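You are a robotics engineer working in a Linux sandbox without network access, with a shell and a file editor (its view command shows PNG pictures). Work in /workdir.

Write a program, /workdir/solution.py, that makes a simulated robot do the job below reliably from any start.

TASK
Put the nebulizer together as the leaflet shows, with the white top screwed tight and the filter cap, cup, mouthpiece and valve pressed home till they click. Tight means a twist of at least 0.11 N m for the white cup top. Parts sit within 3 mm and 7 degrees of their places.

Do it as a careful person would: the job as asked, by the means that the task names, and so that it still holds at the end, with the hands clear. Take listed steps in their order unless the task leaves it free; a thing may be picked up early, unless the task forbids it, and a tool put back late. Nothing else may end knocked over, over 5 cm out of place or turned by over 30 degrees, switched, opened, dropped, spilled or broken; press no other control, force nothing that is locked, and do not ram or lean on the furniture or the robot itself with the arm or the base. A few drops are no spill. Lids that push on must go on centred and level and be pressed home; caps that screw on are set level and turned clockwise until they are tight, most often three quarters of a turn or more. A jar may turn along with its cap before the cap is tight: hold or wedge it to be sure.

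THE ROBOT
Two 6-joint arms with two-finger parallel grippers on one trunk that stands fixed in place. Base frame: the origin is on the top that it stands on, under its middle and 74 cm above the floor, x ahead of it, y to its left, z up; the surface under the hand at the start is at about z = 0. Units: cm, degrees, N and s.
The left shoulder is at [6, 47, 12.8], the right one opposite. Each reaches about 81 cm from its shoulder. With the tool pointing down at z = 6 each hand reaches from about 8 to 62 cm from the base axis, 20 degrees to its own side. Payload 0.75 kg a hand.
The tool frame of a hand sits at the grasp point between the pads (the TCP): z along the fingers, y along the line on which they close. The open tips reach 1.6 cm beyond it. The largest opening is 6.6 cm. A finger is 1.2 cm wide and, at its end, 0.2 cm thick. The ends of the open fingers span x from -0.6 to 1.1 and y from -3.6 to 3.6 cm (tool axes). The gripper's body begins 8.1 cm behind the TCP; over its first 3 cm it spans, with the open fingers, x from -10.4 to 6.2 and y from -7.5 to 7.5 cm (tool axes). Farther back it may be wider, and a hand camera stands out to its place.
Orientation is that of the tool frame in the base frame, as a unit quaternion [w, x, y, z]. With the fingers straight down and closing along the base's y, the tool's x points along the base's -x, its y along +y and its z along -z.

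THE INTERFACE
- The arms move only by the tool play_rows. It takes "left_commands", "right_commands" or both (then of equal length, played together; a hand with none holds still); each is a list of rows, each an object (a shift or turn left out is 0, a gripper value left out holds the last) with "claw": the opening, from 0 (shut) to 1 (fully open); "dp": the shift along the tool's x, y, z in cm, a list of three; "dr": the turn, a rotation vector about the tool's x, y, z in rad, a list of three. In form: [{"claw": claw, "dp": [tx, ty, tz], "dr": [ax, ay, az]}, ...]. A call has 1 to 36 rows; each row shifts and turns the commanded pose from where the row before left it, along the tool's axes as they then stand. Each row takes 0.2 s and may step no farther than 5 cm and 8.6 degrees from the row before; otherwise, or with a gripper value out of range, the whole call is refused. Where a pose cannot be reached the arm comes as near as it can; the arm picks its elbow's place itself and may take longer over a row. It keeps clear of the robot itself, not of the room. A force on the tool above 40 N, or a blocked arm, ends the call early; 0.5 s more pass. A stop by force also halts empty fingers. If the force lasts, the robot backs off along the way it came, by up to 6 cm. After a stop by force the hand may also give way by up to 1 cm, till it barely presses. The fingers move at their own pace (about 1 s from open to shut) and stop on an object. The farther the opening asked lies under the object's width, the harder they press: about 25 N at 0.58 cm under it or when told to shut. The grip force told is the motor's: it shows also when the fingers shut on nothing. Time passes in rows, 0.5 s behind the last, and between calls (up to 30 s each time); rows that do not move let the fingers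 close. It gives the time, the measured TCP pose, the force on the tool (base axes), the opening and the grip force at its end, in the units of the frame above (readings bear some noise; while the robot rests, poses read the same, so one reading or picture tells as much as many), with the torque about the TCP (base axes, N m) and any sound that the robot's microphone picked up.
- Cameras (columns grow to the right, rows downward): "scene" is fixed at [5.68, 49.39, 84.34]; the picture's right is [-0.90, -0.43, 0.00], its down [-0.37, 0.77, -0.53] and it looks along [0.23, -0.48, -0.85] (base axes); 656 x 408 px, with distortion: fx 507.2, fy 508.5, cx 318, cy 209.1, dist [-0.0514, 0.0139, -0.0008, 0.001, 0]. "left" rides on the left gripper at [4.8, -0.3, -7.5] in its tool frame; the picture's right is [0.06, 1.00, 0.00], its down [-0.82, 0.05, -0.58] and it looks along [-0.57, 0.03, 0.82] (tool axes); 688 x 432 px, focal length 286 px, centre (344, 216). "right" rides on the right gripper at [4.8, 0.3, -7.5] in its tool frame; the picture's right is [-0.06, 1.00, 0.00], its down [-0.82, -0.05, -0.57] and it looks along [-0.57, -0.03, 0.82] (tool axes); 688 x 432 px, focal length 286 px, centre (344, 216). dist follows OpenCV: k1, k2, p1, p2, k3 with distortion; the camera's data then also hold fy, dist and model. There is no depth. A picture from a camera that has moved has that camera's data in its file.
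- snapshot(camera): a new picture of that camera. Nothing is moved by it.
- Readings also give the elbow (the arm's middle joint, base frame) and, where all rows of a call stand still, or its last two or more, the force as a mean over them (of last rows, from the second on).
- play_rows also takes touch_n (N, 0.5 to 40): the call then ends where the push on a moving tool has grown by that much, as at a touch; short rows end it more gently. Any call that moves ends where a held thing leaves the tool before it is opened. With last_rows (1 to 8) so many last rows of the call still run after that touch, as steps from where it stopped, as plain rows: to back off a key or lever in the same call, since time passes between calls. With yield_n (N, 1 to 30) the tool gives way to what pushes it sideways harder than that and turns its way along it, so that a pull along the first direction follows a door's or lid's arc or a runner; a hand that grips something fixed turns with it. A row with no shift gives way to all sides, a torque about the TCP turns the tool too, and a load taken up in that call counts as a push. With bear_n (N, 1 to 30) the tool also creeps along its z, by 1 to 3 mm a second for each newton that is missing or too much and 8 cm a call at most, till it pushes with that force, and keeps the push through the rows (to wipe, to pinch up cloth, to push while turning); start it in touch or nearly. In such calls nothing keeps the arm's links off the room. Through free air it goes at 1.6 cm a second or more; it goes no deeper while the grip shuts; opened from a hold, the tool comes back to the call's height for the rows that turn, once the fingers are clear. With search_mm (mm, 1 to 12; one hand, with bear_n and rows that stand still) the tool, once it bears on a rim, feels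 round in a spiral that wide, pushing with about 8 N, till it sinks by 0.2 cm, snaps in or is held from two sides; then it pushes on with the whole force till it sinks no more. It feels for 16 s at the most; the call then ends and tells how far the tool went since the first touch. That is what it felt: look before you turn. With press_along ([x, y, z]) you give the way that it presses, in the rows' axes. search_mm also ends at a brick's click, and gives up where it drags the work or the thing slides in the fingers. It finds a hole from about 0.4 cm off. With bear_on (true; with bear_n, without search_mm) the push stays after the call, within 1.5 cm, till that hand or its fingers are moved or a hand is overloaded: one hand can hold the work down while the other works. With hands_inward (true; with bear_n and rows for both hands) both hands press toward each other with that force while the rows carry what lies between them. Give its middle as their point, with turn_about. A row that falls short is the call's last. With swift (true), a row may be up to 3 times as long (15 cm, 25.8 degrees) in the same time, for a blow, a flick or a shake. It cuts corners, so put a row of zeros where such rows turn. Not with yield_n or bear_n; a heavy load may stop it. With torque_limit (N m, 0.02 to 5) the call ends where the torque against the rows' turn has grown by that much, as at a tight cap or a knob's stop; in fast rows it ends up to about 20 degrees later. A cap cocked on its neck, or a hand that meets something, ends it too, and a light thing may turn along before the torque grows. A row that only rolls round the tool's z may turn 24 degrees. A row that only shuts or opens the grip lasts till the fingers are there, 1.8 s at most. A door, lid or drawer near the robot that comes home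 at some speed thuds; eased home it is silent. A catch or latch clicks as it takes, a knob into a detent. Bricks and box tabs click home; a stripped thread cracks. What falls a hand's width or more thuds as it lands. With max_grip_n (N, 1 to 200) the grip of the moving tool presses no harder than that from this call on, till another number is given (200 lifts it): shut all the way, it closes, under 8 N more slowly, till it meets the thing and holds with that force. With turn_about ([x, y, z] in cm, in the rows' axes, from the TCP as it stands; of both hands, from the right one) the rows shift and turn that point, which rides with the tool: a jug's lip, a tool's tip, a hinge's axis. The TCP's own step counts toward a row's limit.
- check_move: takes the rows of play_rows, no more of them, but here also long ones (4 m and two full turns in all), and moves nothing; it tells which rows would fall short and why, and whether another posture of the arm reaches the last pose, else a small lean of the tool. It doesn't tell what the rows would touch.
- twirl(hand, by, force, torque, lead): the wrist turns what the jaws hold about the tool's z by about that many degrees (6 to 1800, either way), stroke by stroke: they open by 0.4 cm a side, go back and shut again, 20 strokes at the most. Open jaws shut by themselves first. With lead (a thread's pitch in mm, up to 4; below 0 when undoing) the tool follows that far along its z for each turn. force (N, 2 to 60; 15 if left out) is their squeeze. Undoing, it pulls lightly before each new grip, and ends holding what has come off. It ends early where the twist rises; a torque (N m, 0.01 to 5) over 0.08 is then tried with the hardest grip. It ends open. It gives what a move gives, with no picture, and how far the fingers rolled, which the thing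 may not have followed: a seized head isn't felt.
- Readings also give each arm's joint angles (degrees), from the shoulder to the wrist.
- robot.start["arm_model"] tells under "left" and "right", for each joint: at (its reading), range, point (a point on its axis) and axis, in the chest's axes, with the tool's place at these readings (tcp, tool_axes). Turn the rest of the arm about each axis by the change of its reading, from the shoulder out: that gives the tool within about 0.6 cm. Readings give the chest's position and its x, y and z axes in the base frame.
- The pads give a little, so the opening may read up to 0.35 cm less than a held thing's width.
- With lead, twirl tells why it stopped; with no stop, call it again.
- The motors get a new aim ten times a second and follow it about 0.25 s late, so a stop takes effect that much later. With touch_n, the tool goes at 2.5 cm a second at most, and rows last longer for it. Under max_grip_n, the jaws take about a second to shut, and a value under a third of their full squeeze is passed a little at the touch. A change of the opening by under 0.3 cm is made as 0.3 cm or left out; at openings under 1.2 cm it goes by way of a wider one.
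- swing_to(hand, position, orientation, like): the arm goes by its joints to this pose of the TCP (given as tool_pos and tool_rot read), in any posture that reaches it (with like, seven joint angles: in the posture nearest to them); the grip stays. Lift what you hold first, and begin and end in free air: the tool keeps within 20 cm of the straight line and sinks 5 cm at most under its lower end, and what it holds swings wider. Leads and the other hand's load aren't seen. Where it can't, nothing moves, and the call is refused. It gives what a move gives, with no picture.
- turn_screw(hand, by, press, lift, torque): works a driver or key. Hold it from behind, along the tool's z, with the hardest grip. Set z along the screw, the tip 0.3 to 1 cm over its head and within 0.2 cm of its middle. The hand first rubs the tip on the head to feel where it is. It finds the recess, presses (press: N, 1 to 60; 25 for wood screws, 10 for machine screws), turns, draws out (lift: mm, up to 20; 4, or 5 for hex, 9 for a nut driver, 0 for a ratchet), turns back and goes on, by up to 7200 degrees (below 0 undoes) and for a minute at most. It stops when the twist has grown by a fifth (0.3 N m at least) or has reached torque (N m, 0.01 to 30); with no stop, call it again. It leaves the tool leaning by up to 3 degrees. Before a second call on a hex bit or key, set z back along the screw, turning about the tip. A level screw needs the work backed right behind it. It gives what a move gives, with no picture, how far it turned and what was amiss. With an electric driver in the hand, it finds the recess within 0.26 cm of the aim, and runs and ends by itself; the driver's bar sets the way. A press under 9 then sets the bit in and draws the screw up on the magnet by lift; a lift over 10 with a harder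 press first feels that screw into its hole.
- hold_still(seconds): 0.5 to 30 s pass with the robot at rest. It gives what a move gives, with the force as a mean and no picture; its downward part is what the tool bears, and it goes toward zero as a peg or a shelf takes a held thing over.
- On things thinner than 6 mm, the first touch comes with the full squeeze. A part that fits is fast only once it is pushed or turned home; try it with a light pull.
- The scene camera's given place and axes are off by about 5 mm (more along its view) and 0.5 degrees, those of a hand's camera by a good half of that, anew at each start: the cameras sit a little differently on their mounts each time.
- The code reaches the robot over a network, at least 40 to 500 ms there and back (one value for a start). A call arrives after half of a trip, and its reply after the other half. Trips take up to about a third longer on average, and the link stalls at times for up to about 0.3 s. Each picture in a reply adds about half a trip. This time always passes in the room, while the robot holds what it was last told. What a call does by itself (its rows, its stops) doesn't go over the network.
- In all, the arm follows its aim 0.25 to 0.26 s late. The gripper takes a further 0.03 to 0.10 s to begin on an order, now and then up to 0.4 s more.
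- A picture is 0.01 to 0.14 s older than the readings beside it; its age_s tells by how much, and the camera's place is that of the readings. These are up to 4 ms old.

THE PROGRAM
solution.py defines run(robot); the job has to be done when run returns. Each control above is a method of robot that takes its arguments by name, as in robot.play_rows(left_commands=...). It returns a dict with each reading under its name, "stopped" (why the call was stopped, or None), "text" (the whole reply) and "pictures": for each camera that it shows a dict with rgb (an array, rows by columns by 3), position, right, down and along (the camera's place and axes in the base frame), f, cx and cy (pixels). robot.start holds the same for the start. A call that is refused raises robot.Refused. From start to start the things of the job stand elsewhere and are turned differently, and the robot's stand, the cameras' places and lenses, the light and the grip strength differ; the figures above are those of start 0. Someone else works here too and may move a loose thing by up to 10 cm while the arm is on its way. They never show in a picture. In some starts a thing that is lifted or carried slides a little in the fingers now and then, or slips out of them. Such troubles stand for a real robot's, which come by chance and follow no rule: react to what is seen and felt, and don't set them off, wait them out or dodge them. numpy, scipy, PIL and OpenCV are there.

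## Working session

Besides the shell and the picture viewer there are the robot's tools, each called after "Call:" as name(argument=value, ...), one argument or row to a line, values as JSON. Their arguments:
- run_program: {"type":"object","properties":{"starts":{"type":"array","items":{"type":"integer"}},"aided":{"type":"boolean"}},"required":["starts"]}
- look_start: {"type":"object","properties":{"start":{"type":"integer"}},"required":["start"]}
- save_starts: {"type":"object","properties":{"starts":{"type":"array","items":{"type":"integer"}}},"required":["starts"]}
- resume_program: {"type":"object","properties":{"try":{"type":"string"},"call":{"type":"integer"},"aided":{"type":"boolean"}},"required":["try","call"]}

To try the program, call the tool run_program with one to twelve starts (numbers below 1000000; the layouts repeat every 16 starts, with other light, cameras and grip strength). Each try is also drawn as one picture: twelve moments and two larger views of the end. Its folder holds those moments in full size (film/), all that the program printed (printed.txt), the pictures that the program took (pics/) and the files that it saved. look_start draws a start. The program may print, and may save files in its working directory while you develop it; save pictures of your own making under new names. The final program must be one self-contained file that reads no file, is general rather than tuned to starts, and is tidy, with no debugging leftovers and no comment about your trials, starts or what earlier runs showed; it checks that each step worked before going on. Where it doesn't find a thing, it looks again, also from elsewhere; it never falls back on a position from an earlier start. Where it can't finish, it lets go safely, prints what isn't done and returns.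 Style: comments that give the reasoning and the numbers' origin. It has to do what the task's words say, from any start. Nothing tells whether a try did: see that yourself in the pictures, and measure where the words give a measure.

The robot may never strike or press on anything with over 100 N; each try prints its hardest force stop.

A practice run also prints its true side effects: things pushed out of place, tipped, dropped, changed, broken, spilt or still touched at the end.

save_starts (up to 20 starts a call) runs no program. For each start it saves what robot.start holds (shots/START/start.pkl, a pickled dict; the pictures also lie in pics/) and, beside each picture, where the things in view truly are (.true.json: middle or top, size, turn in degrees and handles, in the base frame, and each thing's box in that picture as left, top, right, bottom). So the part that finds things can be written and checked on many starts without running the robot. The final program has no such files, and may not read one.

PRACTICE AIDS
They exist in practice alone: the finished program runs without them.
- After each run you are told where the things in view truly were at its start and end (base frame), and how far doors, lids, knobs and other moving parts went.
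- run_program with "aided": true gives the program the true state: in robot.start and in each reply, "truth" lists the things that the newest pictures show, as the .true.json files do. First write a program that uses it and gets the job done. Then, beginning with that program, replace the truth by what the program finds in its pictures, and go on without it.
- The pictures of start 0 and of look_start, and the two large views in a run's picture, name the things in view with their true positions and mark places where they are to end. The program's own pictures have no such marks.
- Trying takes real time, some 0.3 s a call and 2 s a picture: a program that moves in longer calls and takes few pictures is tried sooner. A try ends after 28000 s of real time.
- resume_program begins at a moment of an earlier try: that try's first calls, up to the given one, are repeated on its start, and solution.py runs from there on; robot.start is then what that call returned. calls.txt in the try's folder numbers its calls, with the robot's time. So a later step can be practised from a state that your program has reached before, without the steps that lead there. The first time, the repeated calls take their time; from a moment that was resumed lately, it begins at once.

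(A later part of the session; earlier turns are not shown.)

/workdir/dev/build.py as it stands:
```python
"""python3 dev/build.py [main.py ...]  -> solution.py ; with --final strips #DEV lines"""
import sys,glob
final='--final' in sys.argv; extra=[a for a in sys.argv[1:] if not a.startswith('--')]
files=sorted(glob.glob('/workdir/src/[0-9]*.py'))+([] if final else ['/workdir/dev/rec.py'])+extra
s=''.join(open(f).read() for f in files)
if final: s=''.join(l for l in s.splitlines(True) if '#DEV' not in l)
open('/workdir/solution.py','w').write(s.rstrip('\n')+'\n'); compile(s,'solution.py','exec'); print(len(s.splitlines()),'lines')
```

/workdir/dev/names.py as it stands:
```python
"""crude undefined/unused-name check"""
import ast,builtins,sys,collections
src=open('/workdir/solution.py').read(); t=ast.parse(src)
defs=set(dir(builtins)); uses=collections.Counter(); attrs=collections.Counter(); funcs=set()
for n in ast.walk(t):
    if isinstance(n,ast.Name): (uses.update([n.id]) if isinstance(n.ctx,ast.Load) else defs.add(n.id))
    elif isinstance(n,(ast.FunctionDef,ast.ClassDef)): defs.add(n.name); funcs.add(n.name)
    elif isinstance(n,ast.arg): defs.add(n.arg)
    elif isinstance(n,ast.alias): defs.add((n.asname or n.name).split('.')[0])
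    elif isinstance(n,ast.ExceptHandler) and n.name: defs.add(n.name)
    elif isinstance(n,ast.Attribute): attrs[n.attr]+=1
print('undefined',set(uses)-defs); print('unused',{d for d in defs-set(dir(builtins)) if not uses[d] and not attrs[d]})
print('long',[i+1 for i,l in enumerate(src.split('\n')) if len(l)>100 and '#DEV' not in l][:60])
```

```bash
cd /workdir && python3 dev/build.py --final && python3 dev/names.py && cp solution.py dev/backup/final_050.py && grep -n "DEV\|log(\|report(\|keep(\|open(\|truth" solution.py; sed -n '/    def find(self/,/    def find_foot/p' solution.py
```

```text
2135 lines
undefined set()
unused {'run', '_'}
long []
598:                                   100 * np.log((blue + 8) / (red + 8)), blue])
    def find(self, name, around):
        """Looks for a thing round a point, and then ever farther afield, till pictures
        from other sides bear a find out. Returns whether it is found."""
        self.sought.add(name)
        self.things.pop(name, None)
        if name in PARTS and np.hypot(*(self.seat(name)[:3, 3] - around)[:2]) < 4:
            around = self.reserve_seat(name)
        distance, search = (22, self.search_part) if name in PARTS else (32, self.search_furniture)
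        spots = list(lattice((18, 32, 46), range(-45, 46, 15), [0]))   # all that the hands reach
        if name in PARTS:   # it may also have rolled in between the trunk and a shoulder
            spots += [self.deck(), *lattice([4], (-22, 22), [0])]
        spots.sort(key=lambda spot: np.hypot(*(spot - around)[:2]))
        for point, aside in [(around, 0), (around, -45), *product(spots, [0])]:
            self.missed[name] = around
            with suppress(OutOfReach):
                arm, view = self.look_at(point, distance, aside=aside)
                if search(arm, view, name, point):
                    self.world.reserved.pop(name, None)
                    return True
            self.things.pop(name, None)
        self.missed[name] = around
        return False

    def bears_out(self, name, distance, asides):
        views = self.look_round(name, distance, asides=asides)
        return self.sees(name, *views) and name not in self.missed

    def search_furniture(self, arm, view, name, point):
        yaws = {"compressor": range(0, 360, 10),
                "leaflet": range(-126, -53, 6)}.get(name, range(0, 90, 10))
        guise = Guise(self.furniture[name], [turn("z", yaw) for yaw in yaws], 0.8, 4, 8)
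        return (self.world.search(arm, view, name, guise, ((*point[:2], 0), 16),
                                  (0.8, 0.8, 0.03, 0.05, 0.05, 6), self.enough(name))
                and self.bears_out(name, 30, [25]))

    def search_part(self, arm, view, name, point):
        """A lost part may stand, lean or lie, on a tray, the table or the compressor, or part
        way on its seat. One picture tells where it is, but it takes several to tell how."""
        part, tried = PARTS[name], []
        squares = [((*point[:2], LOW), 12), (self.deck(), 8),
                   *((self.seat(name, height)[:3, 3], 1)
                     for height in np.arange(0, part.proud + part.entry + 0.2, 0.45))]
        for core in (body.core() for body in self.guesses([view], name, squares)):
            if len(tried) == 2 or any(np.linalg.norm(core - other) < 3 for other in tried):
                continue
            tried.append(core)
            views = [view, *(self.look_at(core, 20, 40, aside)[1] for aside in (-50, 50))]
            near = [((*core[:2], middle[2]), min(half, 2)) for middle, half in squares
                    if np.all(np.abs(core - middle) < (half + 3, half + 3, 5))]
            for body in self.guesses(views, name, near)[:1]:
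                self.world.put(name, body, (0.2, 0.2, 0.2, 1.3, 1.3, 1.3))
                if tilt_of(body.pose) < 20:
                    body.shape = part.shape
                    if name == "mouthpiece":
                        self.find_spout(views)
                if self.bears_out(name, 20, [15]):
                    return True
                del self.things[name]
        return False

    def guesses(self, views, name, squares):
        """The bodies that these pictures may show of a loose part, the likeliest first."""
        others, seat = list(self.things.values()), self.seat(name)[:3, 3]

        def plausible(body):
            """It rests on something, and has nothing inside it but its own seat or peg."""
            gap = min(body.hull()[:, 2].min(), self.world.clearance(body.hull(), [name]))
            hosts = FURNITURE if np.hypot(*(body.core() - seat)[:2]) < 1.5 else TRAYS
            room = self.world.clearance([body.core() + 0.3 * UP], [name, *hosts])
            return gap < 1.5 and room > 0.6
        guesses = [guess for guise, enough in ((standing_guise(name), self.enough(name)),
                                               (fallen_guise(name), 0.7))
                   for guess in guesses_from(views, guise, squares, others)
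                   if guess.share >= enough and plausible(guess.body)]
        return [guess.body for guess in sorted(guesses, key=lambda guess: -guess.merit)]

    def reserve_seat(self, name):
        """A part that was lost over its seat may stand on it, loose and cocked. Keeps the
        hands out of that room, and returns its middle."""
        part, room = PARTS[name], Shape()
        height = part.proud + part.entry + part.height
        room.tube(0, height, SOLID, np.hypot(*part.shape.hull()[:, :2].T).max() + 0.5)
        self.world.reserved[name] = Body(room, self.seat(name))
        return self.seat(name, height / 2)[:3, 3]

    def survey(self):
        """Finds the trays, one before each arm, what is on them, the compressor between
        them and the leaflet behind it. Each search begins halfway out in the hands' reach.
        A part that is not seen now is sought later."""
        self.survey_tray("right tray", -24, list(PARTS)[3:])
        if not self.find("compressor", np.array([31.0, 0, 3])):
            raise Trouble("the compressor was not found")
        self.find("leaflet", self.things["compressor"].pose[:3, 3] + (12, 0, 0))
        for arm in self.arms:
            arm.fence = self.things.get("leaflet")
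        self.survey_tray("left tray", 24, list(PARTS)[:3])

    def survey_tray(self, tray, y, names):
        middle = np.array([30.0, y, 0])
        if self.find(tray, middle):
            middle = self.things[tray].pose[:3, 3]
        for aside in (0, -40, 40):
            if not set(names) <= set(self.things):
                arm, view = self.look_at(middle, 24, aside=aside)
                for name in [name for name in names if name not in self.things]:
                    found = self.world.search(
                        arm, view, name, standing_guise(name), ((*middle[:2], LOW), 8),
                        (0.3, 0.3, 0.25, 0.05, 0.05, 6), self.enough(name))
                    if found and name == "mouthpiece":
                        self.find_spout([view])
        self.missed.update({name: middle for name in names if name not in self.things})
        if {tray, "mouthpiece"} <= set(self.things) and "mouthpiece" in names:   # it is on a peg
            peg = (inverse(self.things[tray].pose) @ self.things["mouthpiece"].pose)[:3, 3]
            self.things[tray].shape = self.things[tray].shape.joined(peg_shape(), peg)

    def find_spout(self, views, within=180):
        """Turns the mouthpiece to where its spout's outline lies on edges, and stands out most
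        from what is beside it. A fit alone would catch on the first edge that it met."""
        body, spout = self.things["mouthpiece"], spout_shape()
        body.shape = mouthpiece_shape()

        def merit(pose):   # chance edges give 0.3 on either count
            seen, others = Body(spout, pose), self.things.values()
            return sum(np.sum(np.abs(view.contrasts(seen, (0.5, 0, -0.5), others))
                              + view.agreement(seen, others)[0] - 0.6) for view in views)
        body.pose = max((body.pose @ turn("z", yaw) for yaw in range(-within, within)), key=merit)
        body.shape = PARTS["mouthpiece"].shape
        self.world.renew(self.world.slots["mouthpiece"][5:], [2])

    def find_foot(self, views):
```

Call:
run_program(
  starts=[268,269,270,271,272,273,274,275,276,277,278,279],
)

```text
start 268: the program ran to its end; ended at 904 s after 575 calls; force stops 1, the hardest at 40 N; side effects: none; picture: runs/050_start268/film.png
truly, at the start (base frame, cm): nebulizer compressor middle [35.0, -1.2, 4.6], turned 30.0 degrees; air filter middle [30.0, 27.8, 1.4], turned -114.0 degrees; green baffle middle [28.8, -18.9, 2.9], turned -89.0 degrees; blue filter cap middle [27.2, 21.4, 1.6], turned -114.0 degrees; nebulizer cup middle [35.0, 21.8, 3.3], turned -114.0 degrees; white cup top middle [36.3, -19.1, 2.1], turned -89.0 degrees; clear mouthpiece middle [35.5, -26.8, 2.7], turned -89.0 degrees; orange valve middle [28.2, -26.4, 1.3], turned -89.0 degrees; gray peg tray middle [32.9, -22.8, 1.0], turned -89.0 degrees; small gray tray middle [31.8, 23.2, 0.6], turned -114.0 degrees; nebulizer leaflet middle [60.2, 5.1, 13.3], turned -89.0 degrees
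truly, at the end (base frame, cm): nebulizer compressor middle [34.2, -0.2, 4.6], turned 34.0 degrees; green baffle middle [37.1, 1.7, 12.3], turned -45.0 degrees; blue filter cap middle [30.4, -2.7, 9.0], turned -159.0 degrees; nebulizer cup middle [37.1, 1.7, 10.7], turned -148.0 degrees; white cup top middle [37.1, 1.7, 14.2], turned -89.0 degrees; clear mouthpiece middle [37.9, 0.6, 16.2], turned 33.0 degrees; orange valve middle [37.1, 1.8, 18.6], turned -38.0 degrees; blue pajama top middle [33.7, 51.9, 3.0], its own corners (two of the hem, then the upper outer ends) [[36.2, 52.9, 1.2], [33.9, 53.7, 0.1], [27.5, 60.5, 0.1], [36.7, 42.0, 1.6]], the middle of its top edge [28.7, 49.9, 0.2], 22% lying open; small gray tray middle [31.8, 23.2, 0.6], turned -114.0 degrees; gray peg tray middle [32.9, -22.8, 1.0], turned -89.0 degrees
The nebulizer is put together.

start 269: the program ran to its end; ended at 1001 s after 526 calls; force stops 0; side effects: none; picture: runs/050_start269/film.png
truly, at the start (base frame, cm): nebulizer compressor middle [37.0, 2.5, 4.6], turned 168.0 degrees; air filter middle [31.4, 32.5, 1.4], turned -102.0 degrees; green baffle middle [28.9, -17.4, 2.9], turned -77.0 degrees; blue filter cap middle [30.0, 25.7, 1.6], turned -102.0 degrees; nebulizer cup middle [37.5, 27.6, 3.3], turned -102.0 degrees; white cup top middle [36.3, -16.1, 2.1], turned -77.0 degrees; clear mouthpiece middle [37.2, -23.8, 2.7], turned -77.0 degrees; orange valve middle [29.9, -24.9, 1.3], turned -77.0 degrees; small gray tray middle [34.1, 28.3, 0.6], turned -102.0 degrees; gray peg tray middle [33.7, -20.4, 1.0], turned -77.0 degrees; nebulizer leaflet middle [60.9, 0.6, 13.3], turned -93.0 degrees
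truly, at the end (base frame, cm): nebulizer compressor middle [36.2, 3.1, 4.6], turned 164.0 degrees; green baffle middle [32.9, 4.1, 12.3], turned -31.0 degrees; blue filter cap middle [40.6, 1.9, 9.0], turned -149.0 degrees; nebulizer cup middle [32.8, 4.1, 10.7], turned 164.0 degrees; white cup top middle [32.8, 4.1, 14.2], turned -40.0 degrees; clear mouthpiece middle [33.2, 5.4, 16.1], turned 165.0 degrees; orange valve middle [32.8, 4.1, 18.6], turned -14.0 degrees; blue pajama top middle [33.7, 56.9, 3.0], its own corners (two of the hem, then the upper outer ends) [[36.2, 57.9, 1.2], [33.9, 58.7, 0.1], [27.5, 65.5, 0.1], [36.7, 47.0, 1.6]], the middle of its top edge [28.6, 54.9, 0.2], 22% lying open; small gray tray middle [34.1, 28.3, 0.6], turned -102.0 degrees; gray peg tray middle [33.7, -20.5, 1.0], turned -77.0 degrees
The nebulizer is put together.

start 270: the program ran to its end; ended at 1071 s after 558 calls; force stops 0; side effects: none; picture: runs/050_start270/film.png
truly, at the start (base frame, cm): nebulizer compressor middle [38.9, 7.0, 4.6], turned 148.0 degrees; air filter middle [27.6, 33.0, 1.4], turned -95.0 degrees; green baffle middle [28.3, -14.1, 2.9], turned -85.0 degrees; blue filter cap middle [27.0, 26.0, 1.6], turned -95.0 degrees; nebulizer cup middle [34.3, 28.9, 3.3], turned -95.0 degrees; white cup top middle [35.8, -13.8, 2.1], turned -85.0 degrees; clear mouthpiece middle [35.5, -21.5, 2.7], turned -85.0 degrees; orange valve middle [28.2, -21.6, 1.3], turned -85.0 degrees; gray peg tray middle [32.6, -17.8, 1.0], turned -85.0 degrees; small gray tray middle [30.8, 29.2, 0.6], turned -95.0 degrees; nebulizer leaflet middle [60.9, 12.8, 13.3], turned -89.0 degrees
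truly, at the end (base frame, cm): nebulizer compressor middle [38.1, 7.6, 4.6], turned 146.0 degrees; green baffle middle [35.3, 9.5, 12.3], turned -92.0 degrees; blue filter cap middle [41.8, 5.1, 9.0], turned -153.0 degrees; nebulizer cup middle [35.2, 9.6, 10.7], turned -126.0 degrees; white cup top middle [35.2, 9.6, 14.2], turned -16.0 degrees; clear mouthpiece middle [36.1, 10.7, 16.1], turned 142.0 degrees; orange valve middle [35.2, 9.6, 18.6], turned -11.0 degrees; small gray tray middle [30.8, 29.2, 0.6], turned -95.0 degrees; gray peg tray middle [32.6, -17.8, 1.0], turned -86.0 degrees
The nebulizer is put together.

start 271: the program ran to its end; ended at 875 s after 517 calls; force stops 0; side effects: none; picture: runs/050_start271/film.png
truly, at the start (base frame, cm): nebulizer compressor middle [40.0, -6.3, 4.6], turned -104.0 degrees; air filter middle [29.2, 21.2, 1.4], turned -78.0 degrees; green baffle middle [32.7, -27.6, 2.9], turned -111.0 degrees; blue filter cap middle [30.5, 14.3, 1.6], turned -78.0 degrees; nebulizer cup middle [36.7, 19.1, 3.3], turned -78.0 degrees; white cup top middle [39.6, -30.7, 2.1], turned -111.0 degrees; clear mouthpiece middle [35.9, -37.5, 2.7], turned -111.0 degrees; orange valve middle [29.3, -34.4, 1.3], turned -111.0 degrees; small gray tray middle [33.3, 18.4, 0.6], turned -78.0 degrees; gray peg tray middle [35.0, -32.8, 1.0], turned -111.0 degrees; nebulizer leaflet middle [61.2, -8.2, 13.3], turned -86.0 degrees
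truly, at the end (base frame, cm): nebulizer compressor middle [39.4, -6.6, 4.6], turned -106.0 degrees; green baffle middle [38.5, -9.9, 12.3], turned -39.0 degrees; blue filter cap middle [40.7, -2.3, 9.0], turned -129.0 degrees; nebulizer cup middle [38.5, -9.9, 10.7], turned -19.0 degrees; white cup top middle [38.5, -9.9, 14.2], turned -59.0 degrees; clear mouthpiece middle [37.1, -9.6, 16.2], turned -105.0 degrees; orange valve middle [38.4, -10.0, 18.6], turned -48.0 degrees; blue pajama top middle [33.7, 46.9, 3.0], its own corners (two of the hem, then the upper outer ends) [[36.2, 47.9, 1.2], [33.9, 48.7, 0.1], [27.5, 55.5, 0.1], [36.7, 37.0, 1.6]], the middle of its top edge [28.6, 44.9, 0.2], 22% lying open; gray peg tray middle [35.0, -32.8, 1.0], turned -111.0 degrees; small gray tray middle [33.3, 18.4, 0.6], turned -78.0 degrees
The nebulizer is put together.

start 272: the program ran to its end; ended at 809 s after 512 calls; force stops 0; side effects: none; picture: runs/050_start272/film.png
truly, at the start (base frame, cm): nebulizer compressor middle [30.8, 6.6, 4.6], turned -15.0 degrees; air filter middle [29.4, 35.2, 1.4], turned -66.0 degrees; green baffle middle [28.4, -11.4, 2.9], turned -86.0 degrees; blue filter cap middle [32.2, 28.8, 1.6], turned -66.0 degrees; nebulizer cup middle [37.2, 34.8, 3.3], turned -66.0 degrees; white cup top middle [35.9, -11.2, 2.1], turned -86.0 degrees; clear mouthpiece middle [35.5, -18.9, 2.7], turned -86.0 degrees; orange valve middle [28.2, -19.0, 1.3], turned -86.0 degrees; gray peg tray middle [32.7, -15.1, 1.0], turned -86.0 degrees; small gray tray middle [34.0, 33.4, 0.6], turned -66.0 degrees; nebulizer leaflet middle [60.1, 11.2, 13.3], turned -82.0 degrees
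truly, at the end (base frame, cm): nebulizer compressor middle [30.6, 6.9, 4.6], turned -14.0 degrees; blue filter cap middle [26.3, 8.0, 9.0], turned -129.0 degrees; white cup top middle [34.0, 6.0, 14.2], turned -19.0 degrees; clear mouthpiece middle [33.7, 4.7, 16.2], turned -14.0 degrees; orange valve middle [34.0, 6.1, 18.6], turned -30.0 degrees; blue pajama top middle [33.7, 61.9, 3.0], its own corners (two of the hem, then the upper outer ends) [[36.2, 62.9, 1.2], [33.9, 63.7, 0.1], [27.5, 70.5, 0.1], [36.7, 52.0, 1.6]], the middle of its top edge [28.6, 59.9, 0.2], 22% lying open; small gray tray middle [34.0, 33.4, 0.6], turned -66.0 degrees; gray peg tray middle [32.6, -15.2, 1.0], turned -86.0 degrees
The nebulizer is put together.

start 273: the program ran to its end; ended at 1026 s after 578 calls; force stops 0; side effects: none; picture: runs/050_start273/film.png
truly, at the start (base frame, cm): nebulizer compressor middle [32.7, 7.8, 4.6], turned 77.0 degrees; air filter middle [28.2, 34.0, 1.4], turned -93.0 degrees; green baffle middle [33.4, -13.4, 2.9], turned -98.0 degrees; blue filter cap middle [27.9, 27.0, 1.6], turned -93.0 degrees; nebulizer cup middle [35.0, 30.1, 3.3], turned -93.0 degrees; white cup top middle [40.7, -14.8, 2.1], turned -98.0 degrees; clear mouthpiece middle [38.7, -22.3, 2.7], turned -98.0 degrees; orange valve middle [31.6, -20.7, 1.3], turned -98.0 degrees; gray peg tray middle [36.7, -18.0, 1.0], turned -98.0 degrees; small gray tray middle [31.5, 30.3, 0.6], turned -93.0 degrees; nebulizer leaflet middle [57.9, 17.6, 13.3], turned -94.0 degrees
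truly, at the end (base frame, cm): nebulizer compressor middle [32.4, 8.0, 4.6], turned 77.0 degrees; blue filter cap middle [31.4, 3.7, 9.0], turned -166.0 degrees; nebulizer cup middle [33.2, 11.4, 10.7], turned -105.0 degrees; white cup top middle [33.2, 11.4, 14.2], turned -32.0 degrees; clear mouthpiece middle [34.5, 11.1, 16.2], turned 76.0 degrees; orange valve middle [33.2, 11.5, 18.6], turned -22.0 degrees; blue pajama top middle [33.7, 61.9, 3.0], its own corners (two of the hem, then the upper outer ends) [[36.2, 62.9, 1.2], [33.9, 63.7, 0.1], [27.5, 70.5, 0.1], [36.7, 52.0, 1.6]], the middle of its top edge [28.6, 59.9, 0.2], 22% lying open; small gray tray middle [31.5, 30.3, 0.6], turned -93.0 degrees; gray peg tray middle [36.7, -17.9, 1.0], turned -98.0 degrees
The nebulizer is put together.

start 274: the program ran to its end; ended at 815 s after 524 calls; force stops 0; side effects: none; picture: runs/050_start274/film.png
truly, at the start (base frame, cm): nebulizer compressor middle [36.2, -7.9, 4.6], turned 104.0 degrees; air filter middle [28.7, 18.7, 1.4], turned -96.0 degrees; green baffle middle [29.5, -26.5, 2.9], turned -91.0 degrees; blue filter cap middle [27.9, 11.7, 1.6], turned -96.0 degrees; nebulizer cup middle [35.3, 14.5, 3.3], turned -96.0 degrees; white cup top middle [37.0, -26.8, 2.1], turned -91.0 degrees; clear mouthpiece middle [36.0, -34.5, 2.7], turned -91.0 degrees; orange valve middle [28.7, -34.0, 1.3], turned -91.0 degrees; blue pajama top middle [33.7, 46.9, 3.0], its own corners (two of the hem, then the upper outer ends) [[36.2, 47.9, 1.2], [33.9, 48.7, 0.1], [27.5, 55.5, 0.1], [36.7, 37.0, 1.6]], the middle of its top edge [28.6, 44.9, 0.2], 22% lying open; gray peg tray middle [33.5, -30.5, 1.0], turned -91.0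 degrees; nebulizer leaflet middle [60.7, -9.8, 13.3], turned -92.0 degrees; small gray tray middle [31.8, 14.8, 0.6], turned -96.0 degrees
truly, at the end (base frame, cm): nebulizer compressor middle [35.1, -8.3, 4.6], turned 109.0 degrees; green baffle middle [33.9, -4.9, 12.3], turned -110.0 degrees; blue filter cap middle [36.5, -12.5, 9.0], turned -107.0 degrees; nebulizer cup middle [33.9, -5.0, 10.7], turned -72.0 degrees; white cup top middle [33.9, -5.0, 14.2], turned -105.0 degrees; clear mouthpiece middle [35.3, -4.6, 16.2], turned 108.0 degrees; orange valve middle [33.9, -5.1, 18.7], turned -63.0 degrees; blue pajama top middle [33.7, 46.9, 3.0], its own corners (two of the hem, then the upper outer ends) [[36.2, 47.9, 1.2], [33.9, 48.7, 0.1], [27.5, 55.5, 0.1], [36.7, 37.0, 1.6]], the middle of its top edge [28.6, 44.9, 0.2], 22% lying open; gray peg tray middle [33.4, -30.5, 1.0], turned -91.0 degrees; small gray tray middle [31.8, 14.8, 0.6], turned -96.0 degrees
The nebulizer is put together.

start 275: the program ran to its end; ended at 688 s after 506 calls; force stops 0; side effects: none; picture: runs/050_start275/film.png
truly, at the start (base frame, cm): nebulizer compressor middle [34.4, 2.5, 4.6], turned -73.0 degrees; air filter middle [31.0, 30.8, 1.4], turned -107.0 degrees; green baffle middle [28.8, -14.0, 2.9], turned -90.0 degrees; blue filter cap middle [28.9, 24.1, 1.6], turned -107.0 degrees; nebulizer cup middle [36.7, 25.4, 3.3], turned -107.0 degrees; white cup top middle [36.3, -14.3, 2.1], turned -90.0 degrees; clear mouthpiece middle [35.4, -22.0, 2.7], turned -90.0 degrees; orange valve middle [28.2, -21.5, 1.3], turned -90.0 degrees; gray peg tray middle [32.8, -18.0, 1.0], turned -90.0 degrees; small gray tray middle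 [33.3, 26.4, 0.6], turned -107.0 degrees; nebulizer leaflet middle [58.4, 9.2, 13.3], turned -94.0 degrees
truly, at the end (base frame, cm): nebulizer compressor middle [34.0, 2.1, 4.6], turned -78.0 degrees; green baffle middle [34.7, -1.4, 12.3], turned -98.0 degrees; blue filter cap middle [33.1, 6.5, 9.0], turned -149.0 degrees; nebulizer cup middle [34.8, -1.3, 10.7], turned -170.0 degrees; white cup top middle [34.8, -1.3, 14.2], turned -124.0 degrees; clear mouthpiece middle [33.4, -1.7, 16.1], turned -77.0 degrees; orange valve middle [34.8, -1.4, 18.7], turned -39.0 degrees; blue pajama top middle [33.7, 56.9, 3.0], its own corners (two of the hem, then the upper outer ends) [[36.2, 57.9, 1.2], [33.9, 58.7, 0.1], [27.5, 65.5, 0.1], [36.7, 47.0, 1.6]], the middle of its top edge [28.7, 54.9, 0.2], 22% lying open; small gray tray middle [33.3, 26.4, 0.6], turned -107.0 degrees; gray peg tray middle [32.7, -18.1, 1.0], turned -90.0 degrees
The nebulizer is put together.

start 276: the program ran to its end; ended at 840 s after 516 calls; force stops 0; side effects: none; picture: runs/050_start276/film.png
truly, at the start (base frame, cm): nebulizer compressor middle [22.8, 1.3, 4.6], turned 152.0 degrees; air filter middle [25.9, 31.0, 1.4], turned -124.0 degrees; green baffle middle [23.4, -19.2, 2.9], turned -77.0 degrees; blue filter cap middle [22.0, 25.3, 1.6], turned -124.0 degrees; nebulizer cup middle [29.7, 24.2, 3.3], turned -124.0 degrees; white cup top middle [30.8, -17.8, 2.1], turned -77.0 degrees; clear mouthpiece middle [31.6, -25.5, 2.7], turned -77.0 degrees; orange valve middle [24.4, -26.7, 1.3], turned -77.0 degrees; gray peg tray middle [28.2, -22.2, 1.0], turned -77.0 degrees; nebulizer leaflet middle [53.9, -0.5, 13.3], turned -94.0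 degrees; small gray tray middle [26.8, 26.2, 0.6], turned -124.0 degrees
truly, at the end (base frame, cm): nebulizer compressor middle [22.4, 1.8, 4.6], turned 149.0 degrees; green baffle middle [19.4, 3.7, 12.3], turned -59.0 degrees; blue filter cap middle [26.2, -0.4, 9.0], turned -165.0 degrees; nebulizer cup middle [19.3, 3.6, 10.7], turned 147.0 degrees; white cup top middle [19.3, 3.6, 14.2], turned -67.0 degrees; clear mouthpiece middle [20.1, 4.8, 16.2], turned 148.0 degrees; orange valve middle [19.3, 3.6, 18.6], turned -36.0 degrees; blue pajama top middle [28.7, 56.9, 3.0], its own corners (two of the hem, then the upper outer ends) [[31.2, 57.9, 1.2], [28.9, 58.7, 0.1], [22.5, 65.5, 0.1], [31.7, 47.0, 1.6]], the middle of its top edge [23.7, 54.9, 0.2], 22% lying open; small gray tray middle [26.8, 26.2, 0.6], turned -124.0 degrees; gray peg tray middle [28.2, -22.2, 1.0], turned -77.0 degrees
The nebulizer is put together.

start 277: the program ran to its end; ended at 810 s after 504 calls; force stops 0; side effects: none; picture: runs/050_start277/film.png
truly, at the start (base frame, cm): nebulizer compressor middle [22.7, -2.4, 4.6], turned 50.0 degrees; air filter middle [24.3, 23.9, 1.4], turned -82.0 degrees; green baffle middle [24.6, -22.0, 2.9], turned -88.0 degrees; blue filter cap middle [25.3, 17.0, 1.6], turned -82.0 degrees; nebulizer cup middle [31.7, 21.4, 3.3], turned -82.0 degrees; white cup top middle [32.1, -22.0, 2.1], turned -88.0 degrees; clear mouthpiece middle [31.5, -29.8, 2.7], turned -88.0 degrees; orange valve middle [24.2, -29.5, 1.3], turned -88.0 degrees; gray peg tray middle [28.8, -25.9, 1.0], turned -88.0 degrees; nebulizer leaflet middle [52.1, -11.9, 13.3], turned -95.0 degrees; small gray tray middle [28.3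, 21.0, 0.6], turned -82.0 degrees
truly, at the end (base frame, cm): nebulizer compressor middle [22.6, -1.8, 4.6], turned 55.0 degrees; green baffle middle [24.6, 1.1, 12.3], turned -105.0 degrees; blue filter cap middle [20.1, -5.5, 9.0], turned -172.0 degrees; nebulizer cup middle [24.6, 1.1, 10.7], turned -127.0 degrees; white cup top middle [24.6, 1.1, 14.2], turned -128.0 degrees; clear mouthpiece middle [25.8, 0.3, 16.1], turned 56.0 degrees; orange valve middle [24.6, 1.1, 18.6], turned -52.0 degrees; blue pajama top middle [28.7, 51.9, 3.0], its own corners (two of the hem, then the upper outer ends) [[31.2, 52.9, 1.2], [28.9, 53.7, 0.1], [22.5, 60.5, 0.1], [31.7, 42.0, 1.6]], the middle of its top edge [23.6, 49.9, 0.2], 22% lying open; gray peg tray middle [28.7, -26.0, 1.0], turned -88.0 degrees; small gray tray middle [28.3, 21.0, 0.6], turned -82.0 degrees
The nebulizer is put together.

start 278: the program ran to its end; ended at 880 s after 507 calls; force stops 0; side effects: none; picture: runs/050_start278/film.png
truly, at the start (base frame, cm): nebulizer compressor middle [30.8, -5.4, 4.6], turned 162.0 degrees; air filter middle [26.8, 20.9, 1.4], turned -92.0 degrees; green baffle middle [24.2, -22.2, 2.9], turned -93.0 degrees; blue filter cap middle [26.5, 13.9, 1.6], turned -92.0 degrees; nebulizer cup middle [33.7, 17.1, 3.3], turned -92.0 degrees; white cup top middle [31.7, -22.9, 2.1], turned -93.0 degrees; clear mouthpiece middle [30.4, -30.5, 2.7], turned -93.0 degrees; orange valve middle [23.1, -29.7, 1.3], turned -93.0 degrees; blue pajama top middle [28.7, 46.9, 3.0], its own corners (two of the hem, then the upper outer ends) [[31.2, 47.9, 1.2], [28.9, 48.7, 0.1], [22.5, 55.5, 0.1], [31.7, 37.0, 1.6]], the middle of its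 top edge [23.7, 44.9, 0.2], 22% lying open; gray peg tray middle [28.0, -26.4, 1.0], turned -93.0 degrees; nebulizer leaflet middle [54.9, -10.8, 13.3], turned -89.0 degrees; small gray tray middle [30.2, 17.2, 0.6], turned -92.0 degrees
truly, at the end (base frame, cm): nebulizer compressor middle [30.3, -5.6, 4.6], turned 164.0 degrees; green baffle middle [26.9, -4.7, 12.3], turned -129.0 degrees; blue filter cap middle [34.6, -6.9, 9.0], turned -129.0 degrees; nebulizer cup middle [26.9, -4.7, 10.7], turned -107.0 degrees; white cup top middle [26.9, -4.7, 14.2], turned -1.0 degrees; clear mouthpiece middle [27.3, -3.3, 16.2], turned 163.0 degrees; orange valve middle [26.9, -4.7, 18.7], turned -89.0 degrees; blue pajama top middle [28.7, 46.9, 3.0], its own corners (two of the hem, then the upper outer ends) [[31.2, 47.9, 1.2], [28.9, 48.7, 0.1], [22.5, 55.5, 0.1], [31.7, 37.0, 1.6]], the middle of its top edge [23.7, 44.9, 0.2], 22% lying open; gray peg tray middle [27.9, -26.5, 1.0], turned -93.0 degrees; small gray tray middle [30.2, 17.3, 0.6], turned -92.0 degrees
The nebulizer is put together.

start 279: the program ran to its end; ended at 823 s after 505 calls; force stops 0; side effects: none; picture: runs/050_start279/film.png
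truly, at the start (base frame, cm): nebulizer compressor middle [22.3, 2.0, 4.6], turned 179.0 degrees; air filter middle [28.3, 30.4, 1.4], turned -109.0 degrees; green baffle middle [22.4, -17.3, 2.9], turned -67.0 degrees; blue filter cap middle [26.1, 23.7, 1.6], turned -109.0 degrees; nebulizer cup middle [33.8, 24.8, 3.3], turned -109.0 degrees; white cup top middle [29.5, -14.7, 2.1], turned -67.0 degrees; clear mouthpiece middle [31.6, -22.1, 2.7], turned -67.0 degrees; orange valve middle [24.7, -24.5, 1.3], turned -67.0 degrees; gray peg tray middle [27.7, -19.4, 1.0], turned -67.0 degrees; small gray tray middle [30.5, 25.9, 0.6], turned -109.0 degrees; nebulizer leaflet middle [56.7, -8.6, 13.3], turned -92.0 degrees
truly, at the end (base frame, cm): nebulizer compressor middle [21.8, 2.4, 4.6], turned 176.0 degrees; green baffle middle [18.4, 2.7, 12.3], turned -144.0 degrees; blue filter cap middle [26.3, 2.1, 9.0], turned -130.0 degrees; nebulizer cup middle [18.3, 2.7, 10.7], turned -96.0 degrees; white cup top middle [18.3, 2.7, 14.2], turned -51.0 degrees; clear mouthpiece middle [18.4, 4.1, 16.1], turned 176.0 degrees; orange valve middle [18.3, 2.7, 18.6], turned -5.0 degrees; blue pajama top middle [28.7, 56.9, 3.0], its own corners (two of the hem, then the upper outer ends) [[31.2, 57.9, 1.2], [28.9, 58.7, 0.1], [22.5, 65.5, 0.1], [31.7, 47.0, 1.6]], the middle of its top edge [23.7, 54.9, 0.2], 22% lying open; small gray tray middle [30.5, 25.9, 0.6], turned -109.0 degrees; gray peg tray middle [27.6, -19.5, 1.0], turned -68.0 degrees
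The nebulizer is put together.
```

```bash
cd /workdir && cmp solution.py dev/backup/final_050.py && echo same && ls runs | grep '^050' && ls runs/050_start268 && ls dev
```

```text
same
050_start268
050_start269
050_start270
050_start271
050_start272
050_start273
050_start274
050_start275
050_start276
050_start277
050_start278
050_start279
calls.txt
film
film.png
pics
printed.txt
solution.py
a2.py
a3.py
a4.py
ba.py
backup
base.py
build.py
c1.py
c2.py
c3.py
cand.py
cases
cm.py
cv.py
cv2_.py
d1.py
d2.py
d3.py
d4.py
d5.py
e1.py
e10.py
e11.py
e12.py
e13.py
e2.py
e3.py
e4.py
e5.py
e6.py
e7.py
e8.py
e9.py
ed.py
f1.py
f2.py
f3.py
f4.py
f5.py
f6.py
f7.py
f8.py
fin.py
g1.py
g2.py
g3.py
g4.py
g5.py
g6.py
h0.py
h1.py
h2.py
h3.py
j1.py
k1.py
k2.py
k3.py
keep
kin.pkl
kn.py
kv1.py
l1.py
lg.sh
lib.py
m1.py
m2.py
mc.py
me.py
mf.py
mg.py
mj.py
mk.py
mo.py
models_v0.py
mr.py
ms.py
mv.py
mv2.py
names.py
o1.py
own.py
p1.py
p2.py
p3.py
peek.py
poses2.pkl
pushes.py
pv.py
q1.py
q2.py
r1.py
r2.py
r3.py
r4.py
rec.py
s1.py
s2.py
s3.py
s4.py
sb.py
sc.py
sheet.py
show.py
slides.py
sq.py
sq2.py
t1.py
tb.sh
tr.py
tw.py
u1.py
u2.py
u3.py
v1.py
v2.py
v3.py
v4.py
vision_v0.py
w1.py
w2.py
w3.py
w4.py
w5.py
w6.py
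w7.py
w8.py
w9.py
x1.py
x2.py
x3.py
x4.py
y1.py
y2.py
z1.py
z2.py
```

```bash
cd /workdir && for d in runs/050_start*; do echo "== $d"; cat $d/printed.txt | head -40; done
```

```text
== runs/050_start268
The nebulizer is put together.
== runs/050_start269
The nebulizer is put together.
== runs/050_start270
The nebulizer is put together.
== runs/050_start271
The nebulizer is put together.
== runs/050_start272
The nebulizer is put together.
== runs/050_start273
The nebulizer is put together.
== runs/050_start274
The nebulizer is put together.
== runs/050_start275
The nebulizer is put together.
== runs/050_start276
The nebulizer is put together.
== runs/050_start277
The nebulizer is put together.
== runs/050_start278
The nebulizer is put together.
== runs/050_start279
The nebulizer is put together.
```

```bash
cd /workdir && head -30 runs/050_start268/calls.txt | cut -c1-300; wc -l runs/050_start*/calls.txt
```

```text
1 5.5 s play_rows
2 9.1 s play_rows
3 9.3 s snapshot
4 12.0 s play_rows
5 12.2 s snapshot
6 14.6 s play_rows
7 14.8 s snapshot
8 20.9 s play_rows
9 26.7 s play_rows
10 26.8 s snapshot
11 35.5 s play_rows
12 41.0 s play_rows
13 41.2 s snapshot
14 44.1 s play_rows
15 44.2 s snapshot
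16 50.8 s play_rows
17 56.8 s play_rows
18 56.9 s snapshot
19 61.3 s play_rows
20 61.5 s snapshot
21 65.3 s play_rows
22 65.4 s snapshot
23 68.0 s play_rows
24 68.2 s snapshot
25 72.8 s play_rows
26 75.6 s play_rows
27 75.7 s snapshot
28 77.9 s play_rows
29 78.0 s snapshot
30 79.5 s play_rows
   575 runs/050_start268/calls.txt
   526 runs/050_start269/calls.txt
   558 runs/050_start270/calls.txt
   517 runs/050_start271/calls.txt
   512 runs/050_start272/calls.txt
   578 runs/050_start273/calls.txt
   524 runs/050_start274/calls.txt
   506 runs/050_start275/calls.txt
   516 runs/050_start276/calls.txt
   504 runs/050_start277/calls.txt
   507 runs/050_start278/calls.txt
   505 runs/050_start279/calls.txt
  6328 total
```

```bash
cd /workdir && for d in runs/050_start*; do echo "== $d"; awk '{ $1="";$2="";$3=""; print }' $d/calls.txt | cut -c1-110 | sed -E 's/[0-9]+(\.[0-9]+)?/N/g' | sort | uniq -c | sort -rn | head -12; done
```

```text
== runs/050_start268
    426    play_rows
    149    snapshot
== runs/050_start269
    376    play_rows
    150    snapshot
== runs/050_start270
    408    play_rows
    150    snapshot
== runs/050_start271
    372    play_rows
    145    snapshot
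== runs/050_start272
    367    play_rows
    145    snapshot
== runs/050_start273
    411    play_rows
    167    snapshot
== runs/050_start274
    377    play_rows
    147    snapshot
== runs/050_start275
    366    play_rows
    140    snapshot
== runs/050_start276
    372    play_rows
    144    snapshot
== runs/050_start277
    365    play_rows
    139    snapshot
== runs/050_start278
    362    play_rows
    145    snapshot
== runs/050_start279
    365    play_rows
    140    snapshot
```

```bash
cd /workdir && head -40 dev/fin.py; echo ------; head -40 dev/tw.py; echo ------; head -50 dev/u2.py; echo; ls runs/050_start268/pics | head; ls runs/050_start268/pics | wc -l; ls runs/050_start268/film
```

```text
from lib import *
for d in sorted(sum([glob.glob(f'../runs/{a}*') for a in sys.argv[1:]],[])):
    L=pickle.load(open(d+'/log.pkl','rb')); T={}; out=[]; C=None
    for e in L:
        tt={NAMES.get(t['name']):t for t in e[2].get('truth') or []}
        if 'compressor' in tt: C=true_pose(tt['compressor'])
        for n,t in tt.items(): T[n]=(t,C)
    for n in PARTS:
        t,C=T[n]; off=carry(inverse(C@shift(*PARTS[n].seat)),t['centre'])-(0,0,PARTS[n].height/2)
        y=wrapped(t['yaw']-heading(C[:,0]))
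        if n=='mouthpiece': off-=carry(turn('z',y),(0,-1.4,0))
        if n!='filter': out.append('%s %.2f %+.2f t%d'%(n[:3],np.hypot(*off[:2]),off[2],t['tilt'])+(' y%d'%y if n=='mouthpiece' else ''))
    print(d[-8:],' | '.join(out))
------
"""mouthpiece yaw relative to the compressor: true and estimated, from lining up to the end"""
from lib import *
import re
for d in sorted(sum([glob.glob(f'../runs/{a}*') for a in sys.argv[1:]],[])):
    if not os.path.exists(d+'/log.pkl'): continue
    L=pickle.load(open(d+'/log.pkl','rb')); K=pickle.load(open(d+'/kept.pkl','rb')); txt=open(d+'/log.txt').read().split('\n'); cur=None; a=b=None
    for l in txt:
        if '== fit' in l:
            cur=l.split()[3]
            if cur=='valve' and b is None: b=int(re.match(r'\[(\d+)',l).group(1))
        if 'lined' in l and cur=='mouthpiece': a=int(re.match(r'\[(\d+)',l).group(1))
    if not b: continue
    out=[]
    for i in [max(x for x in K if x<=a)]+[x for x in sorted(K) if a<x<=b]:
        T={NAMES.get(t['name']):t for t in L[i][2].get('truth') or []}; k=K[i]
        if 'mouthpiece' not in T or 'compressor' not in T: continue
        P=k['tool']@k['load'][1] if k['load'] else k['things']['mouthpiece']; C=k['things']['compressor']
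        if not out: m0,c0,pm,pc=T['mouthpiece']['yaw'],T['compressor']['yaw'],heading(P[:,0]),heading(C[:,0])
        out.append('%s%+.0f/%+.1f(m%+.0f/%+.1f c%+.0f/%+.1f)'%('H' if k['load'] else '',wrapped(T['mouthpiece']['yaw']-T['compressor']['yaw']),heading((inverse(C)@P)[:,0]),wrapped(T['mouthpiece']['yaw']-m0),wrapped(heading(P[:,0])-pm),wrapped(T['compressor']['yaw']-c0),wrapped(heading(C[:,0])-pc)))
    print(d[-8:],out[0].split('(')[0],*out[1:3],out[-1])
------
from lib import *
import re
for run in sys.argv[1:]:
    L=pickle.load(open(f'../runs/{run}/log.pkl','rb')); print(run)
    for a in [int(x) for x in re.findall(r'\[(\d+)\]    squared',open(f'../runs/{run}/log.txt').read())]:
      side='left' if 'left_commands' in L[a][1] else 'right'
      for i in range(a-2,a+4):
        T={NAMES.get(t['name']):t for t in L[i][2].get('truth') or []}; r=L[i][2]
        if side+'_tool_rot' not in r: continue
        w,x,y,z=r[side+'_tool_rot']; R=Rotation.from_quat([x,y,z,w]).as_matrix()
        print('  ',i,'hand %.1f'%heading(R[:,1]),[T[n]['yaw'] if n in T else None for n in ('compressor','cup','top','mouthpiece')],r.get(side+'_torque'),r[side+'_force'],r[side+'_width'],r[side+'_gripper_force'])
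      print()

000_left.json
000_left.png
000_right.json
000_right.png
000_scene.json
000_scene.png
004_right.json
004_right.png
007_right.json
007_right.png
304
00_0s.png
01_41s.png
02_73s.png
03_110s.png
04_157s.png
05_224s.png
06_279s.png
07_394s.png
08_542s.png
09_705s.png
10_783s.png
11_904s.png
```

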